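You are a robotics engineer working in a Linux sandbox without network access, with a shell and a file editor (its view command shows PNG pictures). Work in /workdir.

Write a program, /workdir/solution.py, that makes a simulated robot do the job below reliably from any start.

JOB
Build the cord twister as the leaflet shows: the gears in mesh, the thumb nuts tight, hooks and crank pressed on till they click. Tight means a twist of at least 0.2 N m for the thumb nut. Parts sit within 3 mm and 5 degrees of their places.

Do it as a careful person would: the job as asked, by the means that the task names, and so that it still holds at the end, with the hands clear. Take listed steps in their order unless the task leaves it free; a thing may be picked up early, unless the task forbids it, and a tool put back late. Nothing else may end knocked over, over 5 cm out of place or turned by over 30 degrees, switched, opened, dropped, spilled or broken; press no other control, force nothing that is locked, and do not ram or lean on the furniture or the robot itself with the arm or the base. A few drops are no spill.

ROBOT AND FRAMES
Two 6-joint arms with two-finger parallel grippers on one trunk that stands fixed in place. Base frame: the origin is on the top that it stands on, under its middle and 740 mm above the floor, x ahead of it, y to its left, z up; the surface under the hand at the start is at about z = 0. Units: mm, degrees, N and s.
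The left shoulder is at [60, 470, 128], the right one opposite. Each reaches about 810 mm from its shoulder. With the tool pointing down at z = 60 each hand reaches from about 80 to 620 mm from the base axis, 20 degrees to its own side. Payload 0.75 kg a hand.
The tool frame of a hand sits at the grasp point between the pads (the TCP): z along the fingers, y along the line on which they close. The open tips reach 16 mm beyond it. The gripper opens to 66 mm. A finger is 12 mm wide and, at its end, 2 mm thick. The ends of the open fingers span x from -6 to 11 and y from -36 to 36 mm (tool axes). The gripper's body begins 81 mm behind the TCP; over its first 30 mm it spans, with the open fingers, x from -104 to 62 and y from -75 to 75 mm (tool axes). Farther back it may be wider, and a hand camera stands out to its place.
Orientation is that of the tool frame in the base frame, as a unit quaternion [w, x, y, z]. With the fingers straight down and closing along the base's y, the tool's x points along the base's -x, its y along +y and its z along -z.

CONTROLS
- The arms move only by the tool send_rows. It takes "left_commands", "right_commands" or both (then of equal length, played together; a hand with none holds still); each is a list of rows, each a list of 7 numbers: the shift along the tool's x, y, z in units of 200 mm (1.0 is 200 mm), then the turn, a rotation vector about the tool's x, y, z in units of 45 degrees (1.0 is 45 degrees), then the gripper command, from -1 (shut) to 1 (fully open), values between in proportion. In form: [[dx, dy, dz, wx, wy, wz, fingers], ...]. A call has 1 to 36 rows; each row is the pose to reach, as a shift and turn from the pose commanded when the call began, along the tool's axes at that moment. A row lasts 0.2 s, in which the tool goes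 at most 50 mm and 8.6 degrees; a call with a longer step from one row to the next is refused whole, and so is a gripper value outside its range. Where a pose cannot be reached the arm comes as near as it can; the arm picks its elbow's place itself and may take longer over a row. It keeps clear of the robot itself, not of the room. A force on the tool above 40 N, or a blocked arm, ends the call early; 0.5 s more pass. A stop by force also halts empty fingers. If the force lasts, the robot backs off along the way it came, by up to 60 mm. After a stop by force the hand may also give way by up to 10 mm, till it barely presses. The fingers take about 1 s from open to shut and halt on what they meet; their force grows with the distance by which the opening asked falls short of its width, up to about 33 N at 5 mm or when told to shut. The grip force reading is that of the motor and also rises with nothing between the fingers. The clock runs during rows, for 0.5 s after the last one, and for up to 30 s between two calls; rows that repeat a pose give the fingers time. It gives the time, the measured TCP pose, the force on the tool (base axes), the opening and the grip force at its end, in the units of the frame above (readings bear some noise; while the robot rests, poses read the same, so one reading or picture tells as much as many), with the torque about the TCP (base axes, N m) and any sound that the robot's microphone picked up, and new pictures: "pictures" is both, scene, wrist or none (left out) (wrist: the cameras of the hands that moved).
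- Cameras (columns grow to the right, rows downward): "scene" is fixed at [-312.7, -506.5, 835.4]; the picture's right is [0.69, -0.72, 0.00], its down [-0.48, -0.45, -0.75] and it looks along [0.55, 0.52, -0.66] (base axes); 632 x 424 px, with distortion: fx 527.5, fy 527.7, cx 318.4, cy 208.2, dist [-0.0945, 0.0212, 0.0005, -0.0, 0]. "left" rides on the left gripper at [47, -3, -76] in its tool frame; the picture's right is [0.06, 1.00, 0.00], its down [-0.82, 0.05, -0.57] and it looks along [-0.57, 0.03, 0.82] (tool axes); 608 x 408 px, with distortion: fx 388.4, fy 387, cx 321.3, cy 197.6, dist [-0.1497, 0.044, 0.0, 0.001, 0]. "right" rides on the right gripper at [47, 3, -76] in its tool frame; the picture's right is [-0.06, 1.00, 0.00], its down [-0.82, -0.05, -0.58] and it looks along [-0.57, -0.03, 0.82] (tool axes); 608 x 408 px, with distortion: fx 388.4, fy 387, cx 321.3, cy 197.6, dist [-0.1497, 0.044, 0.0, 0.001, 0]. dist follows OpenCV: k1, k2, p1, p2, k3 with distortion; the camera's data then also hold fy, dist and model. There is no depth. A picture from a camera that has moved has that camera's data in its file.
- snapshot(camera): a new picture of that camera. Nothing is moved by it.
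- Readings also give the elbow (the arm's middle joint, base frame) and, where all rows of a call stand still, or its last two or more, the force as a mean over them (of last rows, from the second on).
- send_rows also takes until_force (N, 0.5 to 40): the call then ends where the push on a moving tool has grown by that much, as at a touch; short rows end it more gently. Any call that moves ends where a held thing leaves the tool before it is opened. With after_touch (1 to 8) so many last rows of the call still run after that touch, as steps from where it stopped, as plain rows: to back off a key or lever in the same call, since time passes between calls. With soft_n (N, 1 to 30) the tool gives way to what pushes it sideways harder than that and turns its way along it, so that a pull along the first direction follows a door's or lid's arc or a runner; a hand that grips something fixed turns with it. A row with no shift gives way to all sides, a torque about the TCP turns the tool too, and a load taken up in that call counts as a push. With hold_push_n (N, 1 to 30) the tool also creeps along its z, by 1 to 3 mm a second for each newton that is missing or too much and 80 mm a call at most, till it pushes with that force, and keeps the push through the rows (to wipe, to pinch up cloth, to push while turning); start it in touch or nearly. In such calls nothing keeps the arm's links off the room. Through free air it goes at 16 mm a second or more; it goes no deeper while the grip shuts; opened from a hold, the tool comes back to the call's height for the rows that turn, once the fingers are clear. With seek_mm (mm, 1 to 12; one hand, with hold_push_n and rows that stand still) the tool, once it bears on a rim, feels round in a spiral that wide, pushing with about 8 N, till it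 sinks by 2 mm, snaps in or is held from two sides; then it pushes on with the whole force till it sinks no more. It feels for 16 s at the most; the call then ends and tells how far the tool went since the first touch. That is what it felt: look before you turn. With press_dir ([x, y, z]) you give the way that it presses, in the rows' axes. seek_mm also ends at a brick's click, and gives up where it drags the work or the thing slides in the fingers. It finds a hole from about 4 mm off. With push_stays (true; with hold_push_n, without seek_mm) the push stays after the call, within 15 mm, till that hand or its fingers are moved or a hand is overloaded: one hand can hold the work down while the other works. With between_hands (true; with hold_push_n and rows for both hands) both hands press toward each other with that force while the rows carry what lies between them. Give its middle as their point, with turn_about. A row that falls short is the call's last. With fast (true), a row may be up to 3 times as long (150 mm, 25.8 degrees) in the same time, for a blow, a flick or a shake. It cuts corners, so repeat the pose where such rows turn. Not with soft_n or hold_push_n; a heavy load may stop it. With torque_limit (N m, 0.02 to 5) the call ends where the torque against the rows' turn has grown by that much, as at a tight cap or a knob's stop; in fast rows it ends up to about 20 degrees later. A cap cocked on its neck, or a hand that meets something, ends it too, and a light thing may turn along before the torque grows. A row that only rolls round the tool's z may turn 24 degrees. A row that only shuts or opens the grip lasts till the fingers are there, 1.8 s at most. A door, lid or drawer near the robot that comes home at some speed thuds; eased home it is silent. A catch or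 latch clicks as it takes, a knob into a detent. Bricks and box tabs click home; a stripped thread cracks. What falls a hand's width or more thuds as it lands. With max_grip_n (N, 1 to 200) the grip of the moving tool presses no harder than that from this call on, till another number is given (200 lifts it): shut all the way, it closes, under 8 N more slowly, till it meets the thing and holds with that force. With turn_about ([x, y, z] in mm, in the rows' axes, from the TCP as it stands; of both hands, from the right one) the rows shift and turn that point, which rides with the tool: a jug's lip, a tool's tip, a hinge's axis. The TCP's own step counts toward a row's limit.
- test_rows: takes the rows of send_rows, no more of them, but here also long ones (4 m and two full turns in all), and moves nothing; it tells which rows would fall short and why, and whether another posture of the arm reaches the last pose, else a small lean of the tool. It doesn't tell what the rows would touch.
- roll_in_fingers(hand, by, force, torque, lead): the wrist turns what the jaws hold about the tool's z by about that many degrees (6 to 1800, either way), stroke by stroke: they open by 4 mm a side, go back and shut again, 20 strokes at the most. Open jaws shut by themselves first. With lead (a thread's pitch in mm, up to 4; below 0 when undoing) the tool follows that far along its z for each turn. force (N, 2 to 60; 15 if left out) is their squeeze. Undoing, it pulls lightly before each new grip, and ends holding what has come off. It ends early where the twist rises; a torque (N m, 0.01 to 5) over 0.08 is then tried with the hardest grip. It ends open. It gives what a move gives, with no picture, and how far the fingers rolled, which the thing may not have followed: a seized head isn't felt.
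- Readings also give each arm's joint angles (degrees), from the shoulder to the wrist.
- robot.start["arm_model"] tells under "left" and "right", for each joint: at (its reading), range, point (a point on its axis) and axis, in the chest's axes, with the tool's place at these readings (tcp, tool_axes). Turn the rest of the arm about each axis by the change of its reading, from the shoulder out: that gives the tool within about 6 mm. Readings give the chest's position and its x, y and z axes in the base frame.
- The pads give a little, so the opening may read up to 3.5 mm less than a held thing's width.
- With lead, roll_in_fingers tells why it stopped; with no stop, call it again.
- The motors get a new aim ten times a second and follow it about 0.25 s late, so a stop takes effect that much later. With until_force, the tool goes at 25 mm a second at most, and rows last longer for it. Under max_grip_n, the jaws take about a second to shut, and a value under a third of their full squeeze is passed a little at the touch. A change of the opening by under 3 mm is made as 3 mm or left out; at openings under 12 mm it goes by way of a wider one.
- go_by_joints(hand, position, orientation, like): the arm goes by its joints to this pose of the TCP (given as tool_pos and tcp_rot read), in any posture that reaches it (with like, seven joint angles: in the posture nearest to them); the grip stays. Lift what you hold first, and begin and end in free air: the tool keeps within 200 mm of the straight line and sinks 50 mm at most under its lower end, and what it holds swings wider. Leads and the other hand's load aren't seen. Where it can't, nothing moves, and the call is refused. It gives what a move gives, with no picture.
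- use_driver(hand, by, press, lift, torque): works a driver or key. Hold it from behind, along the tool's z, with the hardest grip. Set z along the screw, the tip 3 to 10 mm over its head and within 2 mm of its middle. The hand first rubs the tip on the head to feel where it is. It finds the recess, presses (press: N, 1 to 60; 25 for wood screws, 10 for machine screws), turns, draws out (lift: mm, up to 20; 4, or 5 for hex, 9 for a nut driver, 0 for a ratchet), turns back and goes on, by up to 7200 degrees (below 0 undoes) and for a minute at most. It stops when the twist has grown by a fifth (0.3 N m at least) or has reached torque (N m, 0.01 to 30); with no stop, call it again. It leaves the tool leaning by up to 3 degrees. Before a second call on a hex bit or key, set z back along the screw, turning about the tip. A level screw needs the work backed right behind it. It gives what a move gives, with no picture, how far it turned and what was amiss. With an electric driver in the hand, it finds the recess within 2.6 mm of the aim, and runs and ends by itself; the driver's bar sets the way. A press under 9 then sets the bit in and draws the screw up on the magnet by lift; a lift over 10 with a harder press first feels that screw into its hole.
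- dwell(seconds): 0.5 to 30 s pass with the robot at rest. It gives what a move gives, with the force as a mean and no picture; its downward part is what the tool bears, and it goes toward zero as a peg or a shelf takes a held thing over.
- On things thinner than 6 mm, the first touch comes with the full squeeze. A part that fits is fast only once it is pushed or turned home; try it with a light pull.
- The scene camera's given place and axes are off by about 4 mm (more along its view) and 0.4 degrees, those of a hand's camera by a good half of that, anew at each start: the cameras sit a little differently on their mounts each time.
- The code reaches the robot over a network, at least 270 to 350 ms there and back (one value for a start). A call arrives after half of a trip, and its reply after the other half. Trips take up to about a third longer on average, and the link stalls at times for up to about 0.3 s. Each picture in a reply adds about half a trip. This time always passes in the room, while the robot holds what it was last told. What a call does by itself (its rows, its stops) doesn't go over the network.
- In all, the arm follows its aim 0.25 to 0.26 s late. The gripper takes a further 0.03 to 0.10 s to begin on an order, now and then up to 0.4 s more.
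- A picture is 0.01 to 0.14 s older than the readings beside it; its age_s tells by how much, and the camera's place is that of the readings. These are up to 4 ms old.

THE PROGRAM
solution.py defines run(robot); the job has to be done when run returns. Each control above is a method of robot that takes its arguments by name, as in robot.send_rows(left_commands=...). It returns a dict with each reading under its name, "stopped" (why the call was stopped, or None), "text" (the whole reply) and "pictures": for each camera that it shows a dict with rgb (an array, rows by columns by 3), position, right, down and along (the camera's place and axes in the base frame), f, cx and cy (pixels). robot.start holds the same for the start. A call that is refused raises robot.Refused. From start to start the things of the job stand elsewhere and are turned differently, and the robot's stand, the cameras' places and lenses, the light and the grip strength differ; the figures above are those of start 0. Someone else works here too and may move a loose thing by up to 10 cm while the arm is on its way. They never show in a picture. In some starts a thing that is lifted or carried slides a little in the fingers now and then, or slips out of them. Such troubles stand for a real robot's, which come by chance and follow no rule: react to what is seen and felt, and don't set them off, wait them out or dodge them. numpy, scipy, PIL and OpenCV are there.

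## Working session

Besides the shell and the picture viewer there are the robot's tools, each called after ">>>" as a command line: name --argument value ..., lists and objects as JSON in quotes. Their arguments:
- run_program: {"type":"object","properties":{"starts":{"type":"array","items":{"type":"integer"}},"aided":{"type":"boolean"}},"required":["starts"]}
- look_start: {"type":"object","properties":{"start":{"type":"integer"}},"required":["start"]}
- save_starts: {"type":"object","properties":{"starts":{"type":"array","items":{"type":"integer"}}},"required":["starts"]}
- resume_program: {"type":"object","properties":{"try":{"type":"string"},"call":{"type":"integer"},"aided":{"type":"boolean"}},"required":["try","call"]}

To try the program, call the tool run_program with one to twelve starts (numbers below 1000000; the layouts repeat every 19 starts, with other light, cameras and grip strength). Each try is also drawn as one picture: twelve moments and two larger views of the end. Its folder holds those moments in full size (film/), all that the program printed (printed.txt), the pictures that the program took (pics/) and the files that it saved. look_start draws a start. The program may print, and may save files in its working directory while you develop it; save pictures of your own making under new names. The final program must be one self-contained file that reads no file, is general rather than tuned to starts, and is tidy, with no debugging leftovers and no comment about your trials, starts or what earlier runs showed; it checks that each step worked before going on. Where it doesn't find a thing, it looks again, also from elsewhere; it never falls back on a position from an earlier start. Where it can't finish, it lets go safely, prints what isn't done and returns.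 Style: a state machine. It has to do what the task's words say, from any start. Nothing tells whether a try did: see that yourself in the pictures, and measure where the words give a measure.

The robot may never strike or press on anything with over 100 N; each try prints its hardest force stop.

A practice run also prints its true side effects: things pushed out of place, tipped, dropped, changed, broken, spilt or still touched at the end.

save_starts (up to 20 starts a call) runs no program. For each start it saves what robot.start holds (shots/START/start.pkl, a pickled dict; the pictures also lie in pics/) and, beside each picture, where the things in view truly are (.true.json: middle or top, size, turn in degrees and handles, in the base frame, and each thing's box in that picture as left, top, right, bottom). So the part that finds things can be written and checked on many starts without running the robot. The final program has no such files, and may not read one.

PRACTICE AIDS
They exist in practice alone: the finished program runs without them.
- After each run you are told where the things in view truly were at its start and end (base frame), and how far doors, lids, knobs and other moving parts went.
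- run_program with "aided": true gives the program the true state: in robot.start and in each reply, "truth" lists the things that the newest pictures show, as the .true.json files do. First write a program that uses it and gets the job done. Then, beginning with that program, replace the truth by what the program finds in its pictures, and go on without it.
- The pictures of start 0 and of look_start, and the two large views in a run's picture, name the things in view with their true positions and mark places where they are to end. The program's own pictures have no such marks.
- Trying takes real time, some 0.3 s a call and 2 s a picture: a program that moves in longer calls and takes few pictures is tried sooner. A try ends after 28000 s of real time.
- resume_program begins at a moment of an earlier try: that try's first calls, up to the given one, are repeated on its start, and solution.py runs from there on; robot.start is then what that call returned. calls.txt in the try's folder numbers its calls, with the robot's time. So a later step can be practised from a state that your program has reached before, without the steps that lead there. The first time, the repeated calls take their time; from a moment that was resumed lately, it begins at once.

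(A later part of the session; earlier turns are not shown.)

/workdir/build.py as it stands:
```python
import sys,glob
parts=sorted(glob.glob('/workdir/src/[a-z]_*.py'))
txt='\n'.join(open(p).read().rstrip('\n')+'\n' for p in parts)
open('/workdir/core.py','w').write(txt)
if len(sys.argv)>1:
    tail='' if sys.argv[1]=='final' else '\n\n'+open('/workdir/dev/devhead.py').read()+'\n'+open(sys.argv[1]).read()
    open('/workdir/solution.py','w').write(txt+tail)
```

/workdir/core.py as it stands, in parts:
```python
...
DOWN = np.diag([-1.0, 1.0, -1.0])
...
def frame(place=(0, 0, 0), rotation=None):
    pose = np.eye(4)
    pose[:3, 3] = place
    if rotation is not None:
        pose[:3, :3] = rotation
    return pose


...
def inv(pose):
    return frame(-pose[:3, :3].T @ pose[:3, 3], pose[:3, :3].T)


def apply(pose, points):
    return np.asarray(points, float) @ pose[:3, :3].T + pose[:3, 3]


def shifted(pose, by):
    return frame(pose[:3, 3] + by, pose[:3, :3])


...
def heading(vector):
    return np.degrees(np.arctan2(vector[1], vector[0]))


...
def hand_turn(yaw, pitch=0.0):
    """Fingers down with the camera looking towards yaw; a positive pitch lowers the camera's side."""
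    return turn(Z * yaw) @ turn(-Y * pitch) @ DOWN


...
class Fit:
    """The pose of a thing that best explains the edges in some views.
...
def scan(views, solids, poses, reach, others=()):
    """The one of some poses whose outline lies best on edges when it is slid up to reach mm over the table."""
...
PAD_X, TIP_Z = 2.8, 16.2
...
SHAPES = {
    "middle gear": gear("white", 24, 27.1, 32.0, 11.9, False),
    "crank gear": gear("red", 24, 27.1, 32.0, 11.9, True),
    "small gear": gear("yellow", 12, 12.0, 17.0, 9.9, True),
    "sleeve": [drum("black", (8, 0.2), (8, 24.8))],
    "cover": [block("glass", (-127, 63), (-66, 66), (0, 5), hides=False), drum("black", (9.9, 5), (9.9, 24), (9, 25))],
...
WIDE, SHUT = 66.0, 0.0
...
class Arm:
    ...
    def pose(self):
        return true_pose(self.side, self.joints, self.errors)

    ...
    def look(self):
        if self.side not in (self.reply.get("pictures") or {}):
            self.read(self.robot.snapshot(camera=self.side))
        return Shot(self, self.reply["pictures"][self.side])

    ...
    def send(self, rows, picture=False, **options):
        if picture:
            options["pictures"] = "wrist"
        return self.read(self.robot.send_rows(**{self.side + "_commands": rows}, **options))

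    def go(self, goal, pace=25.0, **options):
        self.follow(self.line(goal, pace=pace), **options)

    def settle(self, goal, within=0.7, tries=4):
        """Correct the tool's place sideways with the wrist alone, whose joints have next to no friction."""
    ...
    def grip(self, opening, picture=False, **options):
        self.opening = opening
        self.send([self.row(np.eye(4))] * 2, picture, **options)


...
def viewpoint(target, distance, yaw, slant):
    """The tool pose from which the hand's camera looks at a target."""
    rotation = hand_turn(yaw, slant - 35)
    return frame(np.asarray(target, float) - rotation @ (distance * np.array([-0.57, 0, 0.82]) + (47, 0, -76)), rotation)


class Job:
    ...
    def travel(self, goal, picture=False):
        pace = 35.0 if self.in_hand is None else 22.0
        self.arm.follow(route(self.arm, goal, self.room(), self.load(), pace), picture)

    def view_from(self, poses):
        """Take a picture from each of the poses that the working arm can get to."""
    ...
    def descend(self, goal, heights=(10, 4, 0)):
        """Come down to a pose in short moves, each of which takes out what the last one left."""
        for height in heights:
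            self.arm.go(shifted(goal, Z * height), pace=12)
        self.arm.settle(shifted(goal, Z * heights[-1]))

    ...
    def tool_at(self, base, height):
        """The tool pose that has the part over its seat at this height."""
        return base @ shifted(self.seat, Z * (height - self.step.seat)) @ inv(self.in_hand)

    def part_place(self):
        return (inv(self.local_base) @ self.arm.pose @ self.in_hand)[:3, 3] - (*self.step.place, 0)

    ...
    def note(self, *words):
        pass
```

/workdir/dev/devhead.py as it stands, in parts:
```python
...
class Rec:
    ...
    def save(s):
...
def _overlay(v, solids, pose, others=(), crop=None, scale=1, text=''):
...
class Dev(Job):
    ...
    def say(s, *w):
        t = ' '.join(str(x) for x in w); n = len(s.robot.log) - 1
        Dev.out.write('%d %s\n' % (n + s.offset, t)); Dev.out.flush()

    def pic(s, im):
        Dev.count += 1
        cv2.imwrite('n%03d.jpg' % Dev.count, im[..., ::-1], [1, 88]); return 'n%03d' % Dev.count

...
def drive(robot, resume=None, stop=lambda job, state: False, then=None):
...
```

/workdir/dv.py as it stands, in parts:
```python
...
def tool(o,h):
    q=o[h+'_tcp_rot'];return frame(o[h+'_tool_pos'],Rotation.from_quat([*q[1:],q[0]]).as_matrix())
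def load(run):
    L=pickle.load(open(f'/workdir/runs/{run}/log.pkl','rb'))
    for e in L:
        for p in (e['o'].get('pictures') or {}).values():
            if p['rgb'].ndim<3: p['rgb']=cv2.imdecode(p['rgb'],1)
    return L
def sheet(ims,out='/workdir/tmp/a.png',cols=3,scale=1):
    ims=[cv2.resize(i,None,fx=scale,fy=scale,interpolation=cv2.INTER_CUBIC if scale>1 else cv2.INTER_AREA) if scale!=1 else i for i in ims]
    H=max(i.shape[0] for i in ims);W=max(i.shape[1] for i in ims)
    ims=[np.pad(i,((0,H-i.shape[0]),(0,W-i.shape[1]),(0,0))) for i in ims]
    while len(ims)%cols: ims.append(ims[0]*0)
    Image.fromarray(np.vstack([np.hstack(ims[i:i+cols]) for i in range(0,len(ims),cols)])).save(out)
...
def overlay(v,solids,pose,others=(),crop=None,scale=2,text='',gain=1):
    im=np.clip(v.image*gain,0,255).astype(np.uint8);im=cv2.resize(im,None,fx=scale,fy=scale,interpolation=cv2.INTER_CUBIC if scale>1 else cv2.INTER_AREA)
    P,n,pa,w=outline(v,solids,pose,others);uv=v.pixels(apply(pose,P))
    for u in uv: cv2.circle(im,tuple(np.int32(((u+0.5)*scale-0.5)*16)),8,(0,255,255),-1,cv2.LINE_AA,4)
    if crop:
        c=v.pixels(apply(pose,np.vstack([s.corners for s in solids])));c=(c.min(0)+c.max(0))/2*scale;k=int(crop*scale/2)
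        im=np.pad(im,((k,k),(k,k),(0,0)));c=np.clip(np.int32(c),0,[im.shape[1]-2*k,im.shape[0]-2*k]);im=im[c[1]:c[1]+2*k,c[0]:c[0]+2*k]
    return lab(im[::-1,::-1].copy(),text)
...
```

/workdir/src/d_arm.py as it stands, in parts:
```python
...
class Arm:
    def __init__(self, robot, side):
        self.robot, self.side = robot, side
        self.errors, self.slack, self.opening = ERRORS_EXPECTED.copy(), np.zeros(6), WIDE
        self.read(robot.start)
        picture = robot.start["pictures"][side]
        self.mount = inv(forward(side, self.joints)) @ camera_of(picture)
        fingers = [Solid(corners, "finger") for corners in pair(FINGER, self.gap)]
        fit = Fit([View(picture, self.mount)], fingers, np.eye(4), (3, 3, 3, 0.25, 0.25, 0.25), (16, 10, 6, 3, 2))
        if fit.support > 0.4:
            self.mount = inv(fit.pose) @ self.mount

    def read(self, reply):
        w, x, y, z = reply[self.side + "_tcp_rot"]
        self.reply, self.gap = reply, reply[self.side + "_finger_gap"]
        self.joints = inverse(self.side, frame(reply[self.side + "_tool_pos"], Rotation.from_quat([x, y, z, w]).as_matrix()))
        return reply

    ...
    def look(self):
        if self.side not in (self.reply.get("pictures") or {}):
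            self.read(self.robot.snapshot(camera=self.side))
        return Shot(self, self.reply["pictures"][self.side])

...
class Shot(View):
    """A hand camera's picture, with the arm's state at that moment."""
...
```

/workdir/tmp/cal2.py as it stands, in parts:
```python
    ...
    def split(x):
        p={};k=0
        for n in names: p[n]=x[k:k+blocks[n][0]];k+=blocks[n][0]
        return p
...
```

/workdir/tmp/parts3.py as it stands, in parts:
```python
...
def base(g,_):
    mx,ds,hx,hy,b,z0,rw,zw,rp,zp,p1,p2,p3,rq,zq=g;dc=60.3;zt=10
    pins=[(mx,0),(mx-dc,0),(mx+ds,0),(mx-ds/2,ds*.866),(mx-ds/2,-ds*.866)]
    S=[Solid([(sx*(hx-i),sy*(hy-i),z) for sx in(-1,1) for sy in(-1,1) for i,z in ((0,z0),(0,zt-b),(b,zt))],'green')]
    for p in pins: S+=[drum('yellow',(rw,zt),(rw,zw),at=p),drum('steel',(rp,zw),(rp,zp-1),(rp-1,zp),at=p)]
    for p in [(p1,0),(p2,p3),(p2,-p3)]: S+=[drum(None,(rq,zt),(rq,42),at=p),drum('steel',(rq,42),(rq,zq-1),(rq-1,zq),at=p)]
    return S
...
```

View /workdir/tmp/a.png

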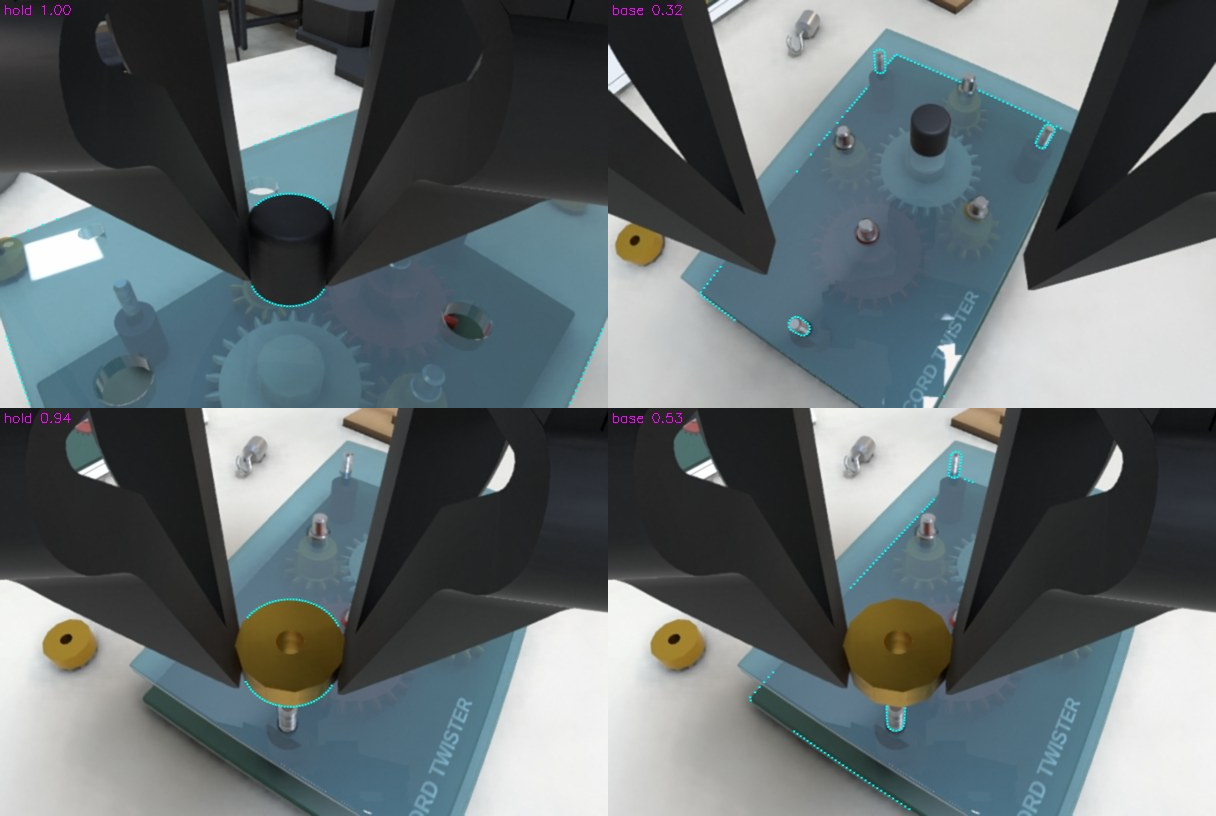

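```bash
cd /workdir && ls runs/017_start3/film; python3 - <<'E'
import re
s=open('src/d_arm.py').read()
s=s.replace('''        if self.side not in (self.reply.get("pictures") or {}):
            self.read(self.robot.snapshot(camera=self.side))
        return Shot(self, self.reply["pictures"][self.side])''','''        if self.side not in (self.reply.get("pictures") or {}):
            self.reply = dict(self.reply, pictures=self.robot.snapshot(camera=self.side)["pictures"])
        return Shot(self, self.reply["pictures"][self.side])''')
open('src/d_arm.py','w').write(s)
from dv import *
L=load('017_start3')
im=L[19]['o']['pictures']['left']['rgb'][::-1,::-1]
Image.fromarray(cv2.resize(im[20:400,60:520],None,fx=2.6,fy=2.6,interpolation=cv2.INTER_CUBIC)).save('tmp/a.png')
E
```

```text
00_526s.png
01_526s.png
02_554s.png
03_554s.png
04_554s.png
05_583s.png
06_583s.png
07_668s.png
08_668s.png
09_668s.png
10_668s.png
11_668s.png
```

View /workdir/tmp/a.png

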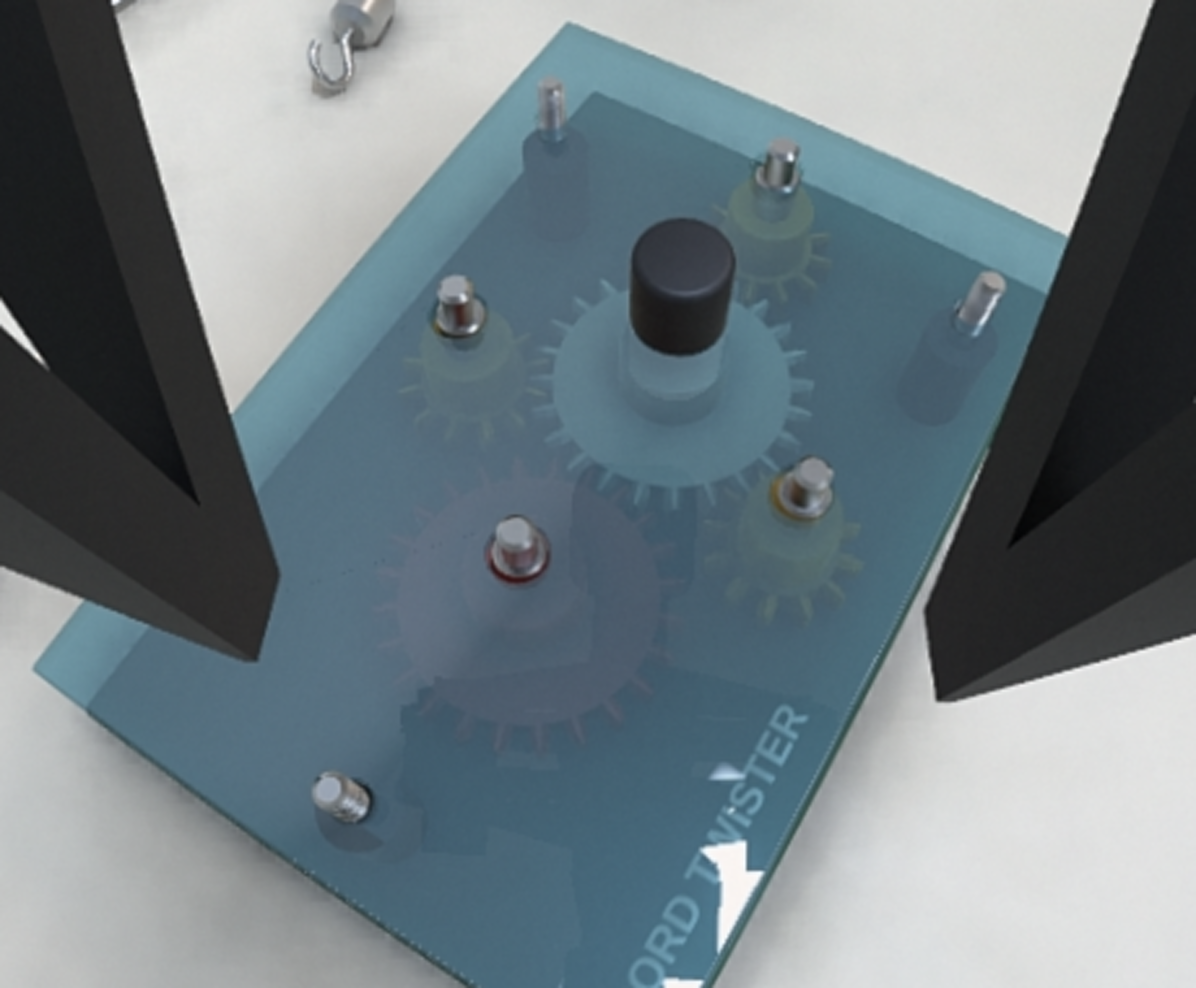

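```bash
cd /workdir && cat > dev/e5.py <<'E'
def tr(job, *names): return [(t['centre'], t['tilt'], t['yaw'], t['foot_top_z']) for t in job.arm.reply.get('truth', []) if t['name'] in names]
def then(job):
    arm = job.arm
    yaw0 = heading(job.base[:, 0])
    for yaw in (yaw0 + 90, yaw0 + 45, yaw0, yaw0-45, yaw0 + 135):
        for slant in (75, 65):
            s = job.view_from([viewpoint(apply(job.base, (60, 0, 40)), 200, yaw, slant)])
            if s:
                job.say(yaw - yaw0, slant, job.pic(np.uint8(s[0].image[::-1, ::-1])), tr(job, 'cover plate', 'small gear', 'twister base')); break
    arm.opening = SHUT
    top = frame(apply(job.base, (25, 0, 65)) + Z * TIP_Z, hand_turn(0))
    job.part = None
    job.travel(shifted(top, Z * 20))
    for h in (3, -3, -6, -9, -12):
        arm.go(shifted(top, Z * h), pace=6, picture=True)
        job.say(h, arm.pose[:3, 3] - top[:3, 3], arm.reply['left_ft_force'], tr(job, 'cover plate'))
    arm.go(shifted(top, Z * 20), picture=True); job.say(tr(job, 'cover plate'))
def run(robot):
    drive(robot, stop=lambda job, state: True, then=then)
E
python3 build.py dev/e5.py
```

```text
(no output)
```

>>> resume_program --try "017_start3" --call 246 --aided true

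```text
start 3: the program ran to its end; ended at 590 s after 7 calls; force stops 0; side effects: none; picture: runs/018_start3/film.png
truly, at the start (base frame, mm): twister base middle [272.0, 140.0, 29.0], turned -85.0 degrees; middle gear middle [222.0, 508.0, 11.0], turned -104.0 degrees; crank gear middle [211.0, 410.0, 21.0], turned 64.0 degrees; small gear middle [461.0, 243.0, 21.0], turned 106.0 degrees; spacer sleeve middle [454.0, 6.0, 13.0], turned -75.0 degrees; small gear middle [409.0, 539.0, 21.0], turned -161.0 degrees; spacer sleeve middle [282.0, 404.0, 13.0], turned -16.0 degrees; small gear middle [449.0, 306.0, 21.0], turned 15.0 degrees; spacer sleeve middle [396.0, 320.0, 13.0], turned 67.0 degrees; cover plate middle [194.0, -160.0, 13.0], turned 61.0 degrees; thumb nut middle [286.0, 354.0, 7.0], turned -171.0 degrees; cord hook middle [410.0, -144.0, 6.0], turned 2.0 degrees; thumb nut middle [387.0, 255.0, 7.0], turned 79.0 degrees; cord hook middle [428.0, 66.0, 8.0], turned -159.0 degrees; cord hook middle [452.0, 149.0, 8.0], turned 34.0 degrees; hand crank middle [490.0, -182.0, 9.0], turned -104.0 degrees
truly, at the end (base frame, mm): twister base middle [272.0, 140.0, 29.0], turned -85.0 degrees; middle gear middle [275.0, 116.0, 24.0], turned -174.0 degrees; crank gear middle [269.0, 175.0, 34.0], turned 27.0 degrees; small gear middle [311.0, 142.0, 34.0], turned 140.0 degrees; spacer sleeve middle [226.0, 77.0, 24.0], turned -100.0 degrees; small gear middle [233.0, 134.0, 34.0], turned 110.0 degrees; spacer sleeve middle [264.0, 228.0, 24.0], turned -80.0 degrees; small gear middle [279.0, 70.0, 34.0], turned 49.0 degrees; spacer sleeve middle [329.0, 87.0, 24.0], turned 4.0 degrees; cover plate middle [272.0, 147.0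, 49.0], turned -85.0 degrees; thumb nut middle [286.0, 354.0, 7.0], turned -171.0 degrees; thumb nut middle [387.0, 255.0, 7.0], turned 79.0 degrees; cord hook middle [428.0, 66.0, 8.0], turned -159.0 degrees; thumb nut middle [122.0, 27.0, 7.0], turned -167.0 degrees; cord hook middle [452.0, 149.0, 8.0], turned 34.0 degrees; hand crank middle [490.0, -182.0, 9.0], turned -104.0 degrees
resume 017_start3/state_246.pkl 0.24
built 9 calls 8
```

```bash
cd /workdir && cat runs/018_start3/notes.txt | cut -c1-400; ls runs/018_start3; python3 - <<'E'
from dv import *
ims=[cv2.imread(f)[...,::-1] for f in sorted(glob.glob('runs/018_start3/n0*.jpg'))]
if ims: sheet(ims,cols=2,scale=1.2)
E
```

```text
248 3 [ 0.48 -0.16  2.11] [1.0, 0.1, 3.4] [([272.0, 147.0, 49.0], 0, -85.0, [36.0, 61.0])]
249 -3 [-0.84  0.21 -2.86] [0.3, 0.2, 2.7] [([272.0, 147.0, 49.0], 0, -85.0, [36.0, 61.0])]
250 -6 [-0.85  0.12 -3.87] [-3.0, 1.5, 6.9] [([272.0, 147.0, 49.0], 0, -85.0, [36.0, 61.0])]
251 -9 [-0.76  0.02 -3.97] [-3.0, 3.1, 14.8] [([272.0, 147.0, 49.0], 0, -85.0, [36.0, 61.0])]
252 -12 [-0.76 -0.07 -4.09] [-5.9, 9.4, 27.6] [([272.0, 147.0, 49.0], 0, -85.0, [36.0, 61.0])]
253 [([272.0, 147.0, 49.0], 0, -85.0, [36.0, 61.0])]
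calls.txt
film
film.png
log.pkl
notes.txt
pics
printed.txt
sigs.txt
solution.py
state_246.pkl
```

```bash
cd /workdir && cat > dev/e4.py <<'E'
def tr(job, name, o=None): return [(t['centre'], t['tilt'], t['yaw'], t['foot_top_z']) for t in (o or job.arm.reply).get('truth', []) if t['name'] == name and t['centre'][2] > 30]
def then(job):
    arm, step = job.arm, job.step
    job.descend(job.tool_at(job.local_base, step.entry + 1.5))
    job.note("over", job.part_place())
    for height in (53, 50, 47, 44, 41):
        arm.go(job.tool_at(job.local_base, height), pace=6, picture=True)
        job.note("down", height, job.part_place(), arm.reply['left_ft_force'], tr(job, 'thumb nut'))
        if job.part_place()[2] > height + 2.5: break
    arm.go(job.tool_at(job.local_base, job.part_place()[2] + 0.0), pace=6)
    for k in range(4):
        o = arm.read(job.robot.roll_in_fingers(hand='left', by=720, lead=1.0, torque=0.35)); job.say(o['text'].split('left_elbow')[0].replace('\n', ' '), o['text'].split('chest axes')[1].replace('\n', ' ')[50:], o['stopped'], [k for k in o if 'left' not in k and 'right' not in k])
        s = arm.look()
        job.say(tr(job, 'thumb nut', job.robot.log[-1]['o']), job.part_place(), job.pic(_overlay(s, SHAPES['nut'], arm.pose @ job.in_hand)))
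def run(robot):
    drive(robot, stop=lambda job, state: len(job.built) == 9 and state == 'insert', then=then)
E
python3 build.py dev/e4.py
```

```text
(no output)
```

>>> resume_program --try "017_start3" --call 246 --aided true

```text
start 3: the program ran to its end; ended at 890 s after 27 calls; force stops 0; side effects: tw cover is still touched; picture: runs/019_start3/film.png
truly, at the start (base frame, mm): twister base middle [272.0, 140.0, 29.0], turned -85.0 degrees; middle gear middle [222.0, 508.0, 11.0], turned -104.0 degrees; crank gear middle [211.0, 410.0, 21.0], turned 64.0 degrees; small gear middle [461.0, 243.0, 21.0], turned 106.0 degrees; spacer sleeve middle [454.0, 6.0, 13.0], turned -75.0 degrees; small gear middle [409.0, 539.0, 21.0], turned -161.0 degrees; spacer sleeve middle [282.0, 404.0, 13.0], turned -16.0 degrees; small gear middle [449.0, 306.0, 21.0], turned 15.0 degrees; spacer sleeve middle [396.0, 320.0, 13.0], turned 67.0 degrees; cover plate middle [194.0, -160.0, 13.0], turned 61.0 degrees; thumb nut middle [286.0, 354.0, 7.0], turned -171.0 degrees; cord hook middle [410.0, -144.0, 6.0], turned 2.0 degrees; thumb nut middle [387.0, 255.0, 7.0], turned 79.0 degrees; cord hook middle [428.0, 66.0, 8.0], turned -159.0 degrees; cord hook middle [452.0, 149.0, 8.0], turned 34.0 degrees; hand crank middle [490.0, -182.0, 9.0], turned -104.0 degrees
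truly, at the end (base frame, mm): twister base middle [272.0, 141.0, 29.0], turned -84.0 degrees; middle gear middle [274.0, 116.0, 24.0], turned -174.0 degrees; crank gear middle [268.0, 176.0, 34.0], turned 27.0 degrees; small gear middle [311.0, 142.0, 34.0], turned 140.0 degrees; small gear middle [233.0, 134.0, 34.0], turned 110.0 degrees; spacer sleeve middle [263.0, 228.0, 24.0], turned -80.0 degrees; cover plate middle [271.0, 147.0, 49.0], turned -84.0 degrees; thumb nut middle [263.0, 228.0, 51.0], turned -140.0 degrees; thumb nut middle [387.0, 255.0, 7.0], turned 79.0 degrees; cord hook middle [428.0, 66.0, 8.0], turned -159.0 degrees; cord hook middle [452.0, 149.0, 8.0], turned 34.0 degrees; hand crank middle [490.0, -182.0, 9.0], turned -104.0 degrees; white bracelet middle [308.0, -400.0, 9.0], turned -2.0 degrees; teal bracelet middle [203.0, -410.0, 9.0], turned -8.0 degrees; brass knob middle [300.0, -310.0, 11.0], turned -90.0 degrees; brass knob middle [230.0, -310.0, 11.0], turned -90.0 degrees
resume 018_start3/state_246.pkl 0.0
built 9 calls 28
```

```bash
cd /workdir && cat runs/019_start3/notes.txt | cut -c1-900
```

```text
246 LOCATE left nut t=576
247  relook nut 0.88 [288.15 353.49   5.93] moved [ 0.5  -0.47 -2.11] tilt 0.1 n001
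247 GRASP left nut t=579
249  relook nut 0.92 [288.3  353.46   6.42] moved [ 0.15 -0.03  0.49] tilt 0.2 n002
254  gripped 25.0
255  hold 0.94 n68 [-0.6   0.12  0.39 -0.03  1.65 -0.02] sd [0.26 0.19 0.29 1.25 1.65 1.78] gap 25.0 n003
255 CARRY left nut t=590
256  hold 0.94 n68 [-0.13  0.    0.13  0.03  0.77 -0.03] sd [0.26 0.2  0.29 1.23 1.58 1.75] gap 25.0 n004
256  base 0.56 n46 [ 0.35  0.13  0.01  0.   -0.   -0.18] n005
259  over [-0.01 -0.52 58.79]
260  down 53 [ 0.67  0.05 54.03] [0.3, -1.1, 2.2] [([263.0, 228.0, 62.0], 3, 178.0, [55.0, 69.0])]
261  down 50 [ 0.22  0.62 49.61] [-0.1, -0.6, 1.8] [([263.0, 229.0, 58.0], 2, 178.0, [50.0, 65.0])]
262  down 47 [ 0.57  0.35 46.6 ] [1.5, 0.2, 2.5] [([263.0, 228.0, 55.0], 2, 178.0, [48.0, 62.0])]
263  down 44 [ 0.56  0.31 45.73] [3.0, -1.6, 4.8] [([263.0, 228.0, 54.0], 0, 177.0, [47.0, 60.0])]
264  down 41 [ 0.72  0.33 45.52] [-1.9, 1.2, 15.5] [([263.0, 228.0, 54.0], 0, 176.0, [47.0, 60.0])]
266 time: 678.2 left_tool_pos: [260.6, 229.1, 58.8] left_tcp_rot: [-0.005, 0.921, -0.388, -0.006] left_ft_force: [0.0, 1.4, 0.9] left_mean force: [0.19, 1.89, 1.17] left_torque: [0.05, 0.06, 0.04] left_finger_gap: 65.9 left_grip_force: 0.1 left_joint angles: [50.3, 1.6, 0.0, 122.4, -0.1, 56.8, -175.3]  0]] fingers rolled: 341.0 strokes: 6 None ['stopped', 'text', 'time', 'chest position', 'chest axes', 'fingers rolled', 'strokes', 'truth', 'pictures']
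267 [([263.0, 228.0, 53.0], 0, 151.0, [46.0, 59.0])] [ 0.85 -3.85 38.55] n006
268 time: 746.6 left_tool_pos: [260.7, 231.3, 59.4] left_tcp_rot: [-0.015, 0.92, -0.392, -0.013] left_ft_force: [1.4, -1.2, 1.0] left_mean force: [1.99, -0.25, 1.26] left_torque: [0.06, 0.0, 0.04] left_finger_gap: 65.9 left_grip_force: 0.1 left_joint angles: [50.5, 2.0, 0.0, 121.8, -0.9, 58.2, -175.3]  0]] fingers rolled: 161.0 strokes: 3 None ['stopped', 'text', 'time', 'chest position', 'chest axes', 'fingers rolled', 'strokes', 'truth', 'pictures']
269 [([263.0, 228.0, 52.0], 0, -3.0, [46.0, 59.0])] [-1.81 -3.49 39.16] n007
270 time: 823.0 left_tool_pos: [262.1, 229.8, 58.9] left_tcp_rot: [-0.02, 0.929, 0.371, -0.002] left_ft_force: [0.1, -0.1, 1.5] left_mean force: [-0.34, 0.55, 2.07] left_torque: [0.0, 0.08, 0.01] left_finger_gap: 65.9 left_grip_force: 0.0 left_joint angles: [50.2, 2.4, 0.0, 121.4, -0.6, 58.4, -86.0]  0]] fingers rolled: 167.0 strokes: 4 stopped: it turns too hard, or the strokes slip, at about 0.24 N m it turns too hard, or the strokes slip, at about 0.24 N m ['stopped', 'text', 'time', 'chest position', 'chest axes', 'fingers rolled', 'strokes', 'truth', 'pictures']
271 [([263.0, 228.0, 52.0], 0, 117.0, [45.0, 58.0])] [ 1.18 -2.21 38.5 ] n008
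272 time: 889.8 left_tool_pos: [264.0, 232.5, 59.8] left_tcp_rot: [-0.024, 0.918, -0.395, -0.012] left_ft_force: [1.7, 4.4, 4.2] left_mean force: [2.21, 4.28, 4.82] left_torque: [0.05, 0.01, 0.08] left_finger_gap: 65.0 left_grip_force: 0.0 left_joint angles: [50.5, 2.4, 0.0, 121.2, -2.1, 58.9, -175.0]  0]] fingers rolled: 251.0 strokes: 3 None ['stopped', 'text', 'time', 'chest position', 'chest axes', 'fingers rolled', 'strokes', 'truth', 'pictures']
273 [([263.0, 228.0, 51.0], 0, -140.0, [44.0, 57.0])] [-2.91  0.15 39.63] n009
```

```bash
cd /workdir && cat > dev/e4.py <<'E'
def tr(job, name, o=None): return [(t['centre'], t['tilt'], t['yaw'], t['foot_top_z']) for t in (o or job.arm.reply).get('truth', []) if t['name'] == name and t['centre'][2] > 25]
def roll(arm, angle, step=23.0, picture=False, **options):
    turns = np.linspace(0, angle, 1 + int(np.ceil(abs(angle) / step)))[1:]
    arm.send([[0, 0, 0, 0, 0, float(t) / 45, arm.opening / 33 - 1] for t in (*turns, turns[-1])], picture, **options)
def then(job):
    arm, step = job.arm, job.step
    job.descend(job.tool_at(job.local_base, step.entry + 1.5))
    for height in (53, 48, 45):
        arm.go(job.tool_at(job.local_base, height), pace=6)
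    job.note("down", height, job.part_place(), job.in_hand[:3, 3])
    centre = apply(job.local_base, (*step.place, 0))
    def st(w):
        o = arm.reply
        job.say(w, 't%.0f' % o['time'], 'tip', apply(arm.pose, (0, 0, 16.2)) - centre, 'j', arm.joints, 'F', o['left_ft_force'], 'T', o['left_torque'][2], 'gap', arm.gap, o['stopped'], o.get('sound'), tr(job, 'thumb nut'), tr(job, 'twister base'))
    for k in range(9):
        roll(arm, 163 - arm.joints[5], picture=True, torque_limit=0.2); st('turned')
        stopped = arm.reply['stopped']
        if stopped:
            for j in range(8):
                roll(arm, 1.5, 0.75, picture=True); st(' more')
                if abs(arm.reply['left_torque'][2]) > 0.5: break
        arm.grip(36)
        roll(arm, -163 - arm.joints[5], picture=True); st('back')
        s = arm.look()
        f = Fit([s], SHAPES['nut'], frame(centre + Z * max(41, 46.5 - k)), (1.5, 1.5, 1.5, 0.3, 0.3, 0.01), (8, 5, 3, 2))
        job.say('  nut %.2f' % f.support, f.pose[:3, 3] - centre, np.sqrt(np.diag(f.doubt))[:3], job.pic(_overlay(s, SHAPES['nut'], f.pose)))
        if stopped: break
        goal = arm.pose; goal = shifted(goal, (f.pose[:3, 3] - apply(goal, (0.3, 0, 12))) * (1, 1, 0))
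        arm.settle(goal)
        arm.grip(SHUT); st('shut')
def run(robot):
    drive(robot, stop=lambda job, state: len(job.built) == 9 and state == 'insert', then=then)
E
python3 build.py dev/e4.py
```

```text
(no output)
```

>>> resume_program --try "017_start3" --call 246 --aided true

```text
start 3: the program ran to its end; ended at 731 s after 74 calls; force stops 0; side effects: none; picture: runs/020_start3/film.png
truly, at the start (base frame, mm): twister base middle [272.0, 140.0, 29.0], turned -85.0 degrees; middle gear middle [222.0, 508.0, 11.0], turned -104.0 degrees; crank gear middle [211.0, 410.0, 21.0], turned 64.0 degrees; small gear middle [461.0, 243.0, 21.0], turned 106.0 degrees; spacer sleeve middle [454.0, 6.0, 13.0], turned -75.0 degrees; small gear middle [409.0, 539.0, 21.0], turned -161.0 degrees; spacer sleeve middle [282.0, 404.0, 13.0], turned -16.0 degrees; small gear middle [449.0, 306.0, 21.0], turned 15.0 degrees; spacer sleeve middle [396.0, 320.0, 13.0], turned 67.0 degrees; cover plate middle [194.0, -160.0, 13.0], turned 61.0 degrees; thumb nut middle [286.0, 354.0, 7.0], turned -171.0 degrees; cord hook middle [410.0, -144.0, 6.0], turned 2.0 degrees; thumb nut middle [387.0, 255.0, 7.0], turned 79.0 degrees; cord hook middle [428.0, 66.0, 8.0], turned -159.0 degrees; cord hook middle [452.0, 149.0, 8.0], turned 34.0 degrees; hand crank middle [490.0, -182.0, 9.0], turned -104.0 degrees
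truly, at the end (base frame, mm): twister base middle [270.0, 143.0, 29.0], turned -83.0 degrees; crank gear middle [265.0, 177.0, 34.0], turned 29.0 degrees; small gear middle [309.0, 145.0, 34.0], turned 142.0 degrees; spacer sleeve middle [225.0, 78.0, 24.0], turned -99.0 degrees; small gear middle [231.0, 136.0, 34.0], turned 112.0 degrees; spacer sleeve middle [259.0, 230.0, 24.0], turned -78.0 degrees; cover plate middle [269.0, 149.0, 49.0], turned -83.0 degrees; thumb nut middle [259.0, 230.0, 48.0], turned 150.0 degrees; thumb nut middle [387.0, 255.0, 7.0], turned 79.0 degrees; cord hook middle [428.0, 66.0, 8.0], turned -159.0 degrees; cord hook middle [452.0, 149.0, 8.0], turned 34.0 degrees; hand crank middle [490.0, -182.0, 9.0], turned -104.0 degrees; white bracelet middle [308.0, -400.0, 9.0], turned -2.0 degrees; teal bracelet middle [203.0, -410.0, 9.0], turned -8.0 degrees; brass knob middle [300.0, -310.0, 11.0], turned -90.0 degrees; brass knob middle [230.0, -310.0, 11.0], turned -90.0 degrees
resume 018_start3/state_246.pkl 0.0
built 9 calls 75
```

```bash
cd /workdir && cat runs/020_start3/notes.txt | cut -c1-330
```

```text
246 LOCATE left nut t=576
247  relook nut 0.88 [287.99 353.42   5.95] moved [ 0.34 -0.54 -2.09] tilt 0.1 n001
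247 GRASP left nut t=579
249  relook nut 0.89 [288.26 353.44   6.31] moved [0.27 0.03 0.36] tilt 0.1 n002
252  gripped 24.6
253  hold 0.93 n65 [-1.59  0.13 -0.51 -0.06  0.87 -0.03] sd [0.27 0.2  0.3  1.28 1.66 1.79] gap 24.6 n003
253 CARRY left nut t=588
254  hold 0.94 n66 [-0.08 -0.    0.07 -0.03  0.58 -0.2 ] sd [0.27 0.2  0.29 1.25 1.62 1.76] gap 24.6 n004
254  base 0.59 n48 [ 0.08 -0.08 -0.04  0.   -0.01 -0.17] n005
262  down 45 [ 0.97  0.94 45.55] [-1.4   0.13 19.91]
263 turned t604 tip [-0.72  0.07 48.82] j [-48.64  -0.31 123.33  -1.81  56.14 163.09] F [-0.5, -1.9, 2.6] T 0.13 gap 24.6 None None [([263.0, 228.0, 53.0], 0, 6.0, [47.0, 60.0])] [([272.0, 141.0, 29.0], 0, -84.0, [0.0, 58.0])]
265 back t610 tip [-1.77  2.19 46.6 ] j [ -48.64   -0.08  123.55   -1.63   56.27 -162.75] F [0.0, -0.3, 0.5] T -0.05 gap 35.8 None None [([263.0, 228.0, 53.0], 0, 6.0, [47.0, 60.0])] [([272.0, 141.0, 29.0], 0, -84.0, [0.0, 58.0])]
265   nut 0.75 [-1.56  1.21 45.78] [0.08 0.12 0.2 ] n006
269 shut t616 tip [-1.17  1.17 46.41] j [ -48.59   -0.11  123.63   -1.79   55.82 -162.6 ] F [0.3, -1.7, 0.8] T -0.02 gap 23.0 None None [([263.0, 228.0, 53.0], 0, 4.0, [47.0, 60.0])] [([272.0, 141.0, 29.0], 0, -84.0, [0.0, 58.0])]
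270 turned t620 tip [-1.68  0.61 45.7 ] j [-48.69   0.02 123.64  -1.85  55.76 162.47] F [0.5, -2.1, 0.7] T 0.08 gap 23.0 None None [([263.0, 228.0, 52.0], 0, 38.0, [46.0, 59.0])] [([272.0, 141.0, 29.0], 0, -84.0, [0.0, 58.0])]
272 back t625 tip [-1.27  1.91 44.91] j [ -48.57    0.04  123.79   -1.69   55.66 -162.69] F [1.0, 0.3, 0.5] T -0.02 gap 36.2 None None [([263.0, 228.0, 52.0], 0, 38.0, [46.0, 59.0])] [([272.0, 141.0, 29.0], 0, -84.0, [0.0, 58.0])]
272   nut 0.82 [-1.32  1.19 44.6 ] [0.08 0.12 0.2 ] n007
273 shut t627 tip [-1.11  1.36 45.04] j [ -48.73   -0.01  123.83   -1.48   55.47 -163.22] F [-1.2, 1.6, 0.4] T -0.07 gap 24.3 None None [([263.0, 228.0, 52.0], 0, 38.0, [46.0, 59.0])] [([272.0, 141.0, 29.0], 0, -84.0, [0.0, 58.0])]
274 turned t631 tip [-3.75  1.24 44.87] j [-48.86   0.13 123.69  -1.92  56.11 162.94] F [-2.9, -0.6, 1.8] T 0.07 gap 23.0 None None [([262.0, 229.0, 52.0], 0, 82.0, [45.0, 58.0])] [([271.0, 141.0, 29.0], 0, -84.0, [0.0, 58.0])]
276 back t637 tip [-2.03  1.32 44.59] j [ -48.65    0.13  123.75   -1.87   55.69 -162.  ] F [-0.5, 0.5, -0.1] T -0.07 gap 36.2 None None [([262.0, 229.0, 52.0], 0, 82.0, [45.0, 58.0])] [([271.0, 141.0, 29.0], 0, -84.0, [0.0, 58.0])]
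276   nut 0.84 [-2.83  1.7  43.64] [0.08 0.12 0.2 ] n008
281 shut t643 tip [-2.8   2.3  44.66] j [ -48.5     0.11  123.76   -2.11   56.02 -161.31] F [0.9, -0.7, 0.0] T 0.02 gap 24.3 None None [([262.0, 229.0, 52.0], 0, 82.0, [45.0, 58.0])] [([271.0, 141.0, 29.0], 0, -84.0, [0.0, 58.0])]
282 turned t647 tip [-6.73  2.26 44.4 ] j [-48.95   0.28 123.6   -2.28  56.93 162.46] F [-3.7, 1.3, 3.4] T 0.12 gap 23.4 None None [([260.0, 229.0, 51.0], 0, 127.0, [44.0, 57.0])] [([270.0, 142.0, 29.0], 0, -83.0, [0.0, 58.0])]
284 back t654 tip [-3.95  1.84 44.44] j [ -48.67    0.19  123.7    -2.18   56.2  -162.47] F [2.1, -2.0, -0.1] T -0.05 gap 36.2 None None [([260.0, 229.0, 51.0], 0, 127.0, [44.0, 57.0])] [([270.0, 142.0, 29.0], 0, -83.0, [0.0, 58.0])]
284   nut 0.76 [-4.86  2.4  43.09] [0.08 0.13 0.21] n009
289 shut t660 tip [-5.03  3.64 44.5 ] j [ -48.57    0.28  123.58   -2.25   56.94 -161.92] F [-2.0, 1.2, 2.0] T 0.02 gap 24.3 None None [([260.0, 229.0, 51.0], 0, 127.0, [44.0, 57.0])] [([270.0, 142.0, 29.0], 0, -83.0, [0.0, 58.0])]
290 turned t666 tip [-10.49   4.    44.03] j [-49.07   0.26 123.71  -2.64  57.73 162.75] F [-2.5, 0.1, 3.0] T 0.07 gap 23.4 None None [([257.0, 230.0, 50.0], 0, 172.0, [43.0, 56.0])] [([268.0, 143.0, 29.0], 0, -82.0, [0.0, 58.0])]
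292 back t673 tip [-6.47  3.44 43.99] j [ -48.69    0.25  123.74   -2.43   56.87 -162.76] F [0.2, -0.3, -0.9] T -0.04 gap 36.2 None None [([257.0, 230.0, 50.0], 0, 172.0, [43.0, 56.0])] [([268.0, 143.0, 29.0], 0, -82.0, [0.0, 58.0])]
292   nut 0.05 [-2.01 -0.1  43.75] [0.79 0.77 1.05] n010
295 shut t677 tip [-5.65 -2.52 44.24] j [ -49.01    0.11  123.87   -2.94   55.33 -162.51] F [-0.2, -4.2, -1.1] T 0.03 gap 23.4 None None [([257.0, 230.0, 50.0], 0, 173.0, [43.0, 56.0])] [([268.0, 143.0, 29.0], 0, -82.0, [0.0, 58.0])]
296 turned t682 tip [-3.9  -0.2  43.38] j [-48.72   0.   124.2   -2.52  54.99 162.25] F [-2.7, 0.3, 0.2] T 0.15 gap 23.0 None None [([257.0, 230.0, 49.0], 0, -144.0, [42.0, 55.0])] [([268.0, 143.0, 29.0], 0, -82.0, [0.0, 58.0])]
298 back t688 tip [-3.34  1.9  44.  ] j [ -48.69   -0.05  124.12   -2.     55.46 -163.04] F [-2.2, 2.3, -0.6] T -0.03 gap 36.2 None None [([257.0, 230.0, 49.0], 0, -144.0, [42.0, 55.0])] [([268.0, 143.0, 29.0], 0, -82.0, [0.0, 58.0])]
298   nut 0.03 [-0.31 -0.08 41.62] [0.73 0.78 1.12] n011
303 shut t694 tip [-4.91 -4.14 44.4 ] j [ -49.42    0.09  123.86   -2.35   54.9  -162.58] F [-5.0, -1.7, 1.1] T 0.14 gap 22.7 None None [([257.0, 230.0, 49.0], 0, -144.0, [42.0, 55.0])] [([268.0, 143.0, 29.0], 0, -82.0, [0.0, 58.0])]
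304 turned t699 tip [-0.35 -1.88 43.05] j [-48.71   0.23 124.01  -2.01  54.29 163.07] F [-1.3, -0.2, -0.3] T 0.08 gap 22.7 None None [([258.0, 230.0, 48.0], 0, -107.0, [42.0, 55.0])] [([269.0, 143.0, 29.0], 0, -83.0, [0.0, 58.0])]
306 back t704 tip [-0.41  1.12 43.34] j [ -48.68    0.23  123.92   -1.46   55.04 -162.5 ] F [0.4, 0.2, -1.5] T -0.08 gap 35.5 None None [([258.0, 230.0, 48.0], 0, -26.0, [42.0, 55.0])] [([269.0, 143.0, 29.0], 0, -83.0, [0.0, 58.0])]
306   nut 0.03 [-0.56 -0.09 41.25] [0.76 0.78 1.1 ] n012
309 shut t708 tip [-3.79 -2.35 43.7 ] j [ -49.16    0.24  123.83   -2.16   55.07 -162.59] F [-1.8, -0.5, -0.1] T 0.05 gap 23.7 None None [([258.0, 230.0, 48.0], 0, -25.0, [42.0, 55.0])] [([269.0, 143.0, 29.0], 0, -83.0, [0.0, 58.0])]
310 turned t712 tip [-4.69  9.53 42.24] j [-48.21   0.1  124.3   -1.62  56.89  40.75] F [1.2, 0.1, 2.7] T -0.25 gap 22.4 stopped in row 10 (left hand): the torque grew by the amount asked; the commanded pose is now the measured one None [([259.0, 230.0, 48.0], 0, 151.0, [41.0, 54.0])] [([270.0, 143.0, 29.0], 0, -83.0, [0.0, 58.0
311  more t714 tip [-4.65  9.51 42.35] j [-48.29   0.03 124.37  -1.48  56.79  40.59] F [-0.4, 0.4, -0.1] T 0.29 gap 22.4 None None [([259.0, 230.0, 48.0], 0, 151.0, [41.0, 54.0])] [([270.0, 143.0, 29.0], 0, -83.0, [0.0, 58.0])]
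312  more t716 tip [-4.53  9.84 42.26] j [-48.31   0.09 124.31  -1.33  56.91  41.94] F [0.2, 0.0, 0.4] T 0.27 gap 22.4 None None [([259.0, 230.0, 48.0], 0, 151.0, [41.0, 54.0])] [([270.0, 143.0, 29.0], 0, -83.0, [0.0, 58.0])]
313  more t717 tip [-4.43  9.95 42.36] j [-48.3    0.09 124.29  -1.31  56.95  43.08] F [-0.3, 3.1, 0.6] T 0.3 gap 22.4 None None [([259.0, 230.0, 48.0], 0, 151.0, [41.0, 54.0])] [([270.0, 143.0, 29.0], 0, -83.0, [0.0, 58.0])]
314  more t719 tip [-4.56 10.04 42.35] j [-48.23   0.07 124.32  -1.43  56.96  44.75] F [-1.0, 3.1, 0.9] T 0.24 gap 22.4 None None [([259.0, 230.0, 48.0], 0, 151.0, [41.0, 54.0])] [([270.0, 143.0, 29.0], 0, -83.0, [0.0, 58.0])]
315  more t721 tip [-4.25 10.25 42.35] j [-48.18   0.09 124.29  -1.4   56.98  46.73] F [0.0, 2.0, 0.4] T 0.13 gap 22.1 None None [([259.0, 230.0, 48.0], 0, 150.0, [41.0, 54.0])] [([270.0, 143.0, 29.0], 0, -83.0, [0.0, 58.0])]
316  more t722 tip [-4.06 10.31 42.35] j [-48.08   0.04 124.35  -1.51  56.87  48.6 ] F [1.0, 0.2, 1.0] T 0.07 gap 22.1 None None [([259.0, 230.0, 48.0], 0, 150.0, [41.0, 54.0])] [([270.0, 143.0, 29.0], 0, -83.0, [0.0, 58.0])]
317  more t724 tip [-3.85 10.82 42.26] j [-48.     0.02 124.4   -1.49  56.86  49.73] F [-0.8, 1.8, -0.4] T 0.28 gap 22.1 None None [([259.0, 230.0, 48.0], 0, 150.0, [41.0, 54.0])] [([270.0, 143.0, 29.0], 0, -83.0, [0.0, 58.0])]
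318  more t726 tip [-3.75 10.92 42.26] j [-47.98   0.03 124.39  -1.48  56.87  51.03] F [-1.8, 4.1, 0.0] T 0.31 gap 22.1 None None [([259.0, 230.0, 48.0], 0, 150.0, [41.0, 54.0])] [([270.0, 143.0, 29.0], 0, -83.0, [0.0, 58.0])]
320 back t731 tip [-6.24  7.67 42.33] j [ -48.52    0.1   124.31   -1.8    56.74 -161.6 ] F [-0.7, -0.1, -0.7] T -0.08 gap 36.2 None None [([259.0, 230.0, 48.0], 0, 150.0, [41.0, 54.0])] [([270.0, 143.0, 29.0], 0, -83.0, [0.0, 58.0])]
320   nut 0.05 [-1.17  0.78 42.04] [0.73 0.7  1.03] n013
```

```bash
cd /workdir && python3 build.py && cat > tmp/nut.py <<'E'
from dv import *
run=sys.argv[1];off=int(sys.argv[2])
L=load(run);d,arms,name=pickle.load(open(glob.glob(f'runs/{run}/state_*.pkl')[0],'rb'))
a=Arm.__new__(Arm);a.__dict__.update(arms['left']);ims=[]
for c in map(int,sys.argv[3:]):
    a.read(L[c-off]['o']);s=a.look()
    g=s.tool@frame((0,0,19),DOWN)
    p,_=scan([s],SHAPES['nut'],[g],10)
    f=Fit([s],SHAPES['nut'],p,(3,3,3,0.5,0.5,0.01),(8,5,3,2))
    print(c,'%.2f'%f.support,(inv(s.tool)@f.pose)[:3,3],a.gap,a.joints[5].round())
    ims.append(overlay(s,SHAPES['nut'],f.pose,crop=220,scale=1.5,text=c,gain=1.5))
sheet(ims,cols=4)
E
python3 tmp/nut.py 020_start3 246 263 265 270 272 274 276 282 284 290 296 304 310
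```

```text
263 0.96 [-1.67  0.11 20.05] 24.6 163.0
265 0.81 [ 0.93  0.2  17.23] 35.8 -163.0
270 0.94 [-0.65  0.13 17.74] 23.0 162.0
272 0.85 [ 0.64  0.31 16.7 ] 36.2 -163.0
274 0.94 [ 0.43  0.17 17.73] 23.0 163.0
276 0.84 [-0.69  0.56 17.3 ] 36.2 -162.0
282 0.95 [ 0.88  0.15 18.3 ] 23.4 162.0
284 0.84 [-0.95  0.62 17.73] 36.2 -162.0
290 0.92 [ 1.62  0.2  19.02] 23.4 163.0
296 0.94 [-6.11  0.02 19.04] 23.0 162.0
304 0.94 [-8.87 -0.24 19.46] 22.7 163.0
310 0.97 [-9.61 -0.2  19.22] 22.4 41.0
```

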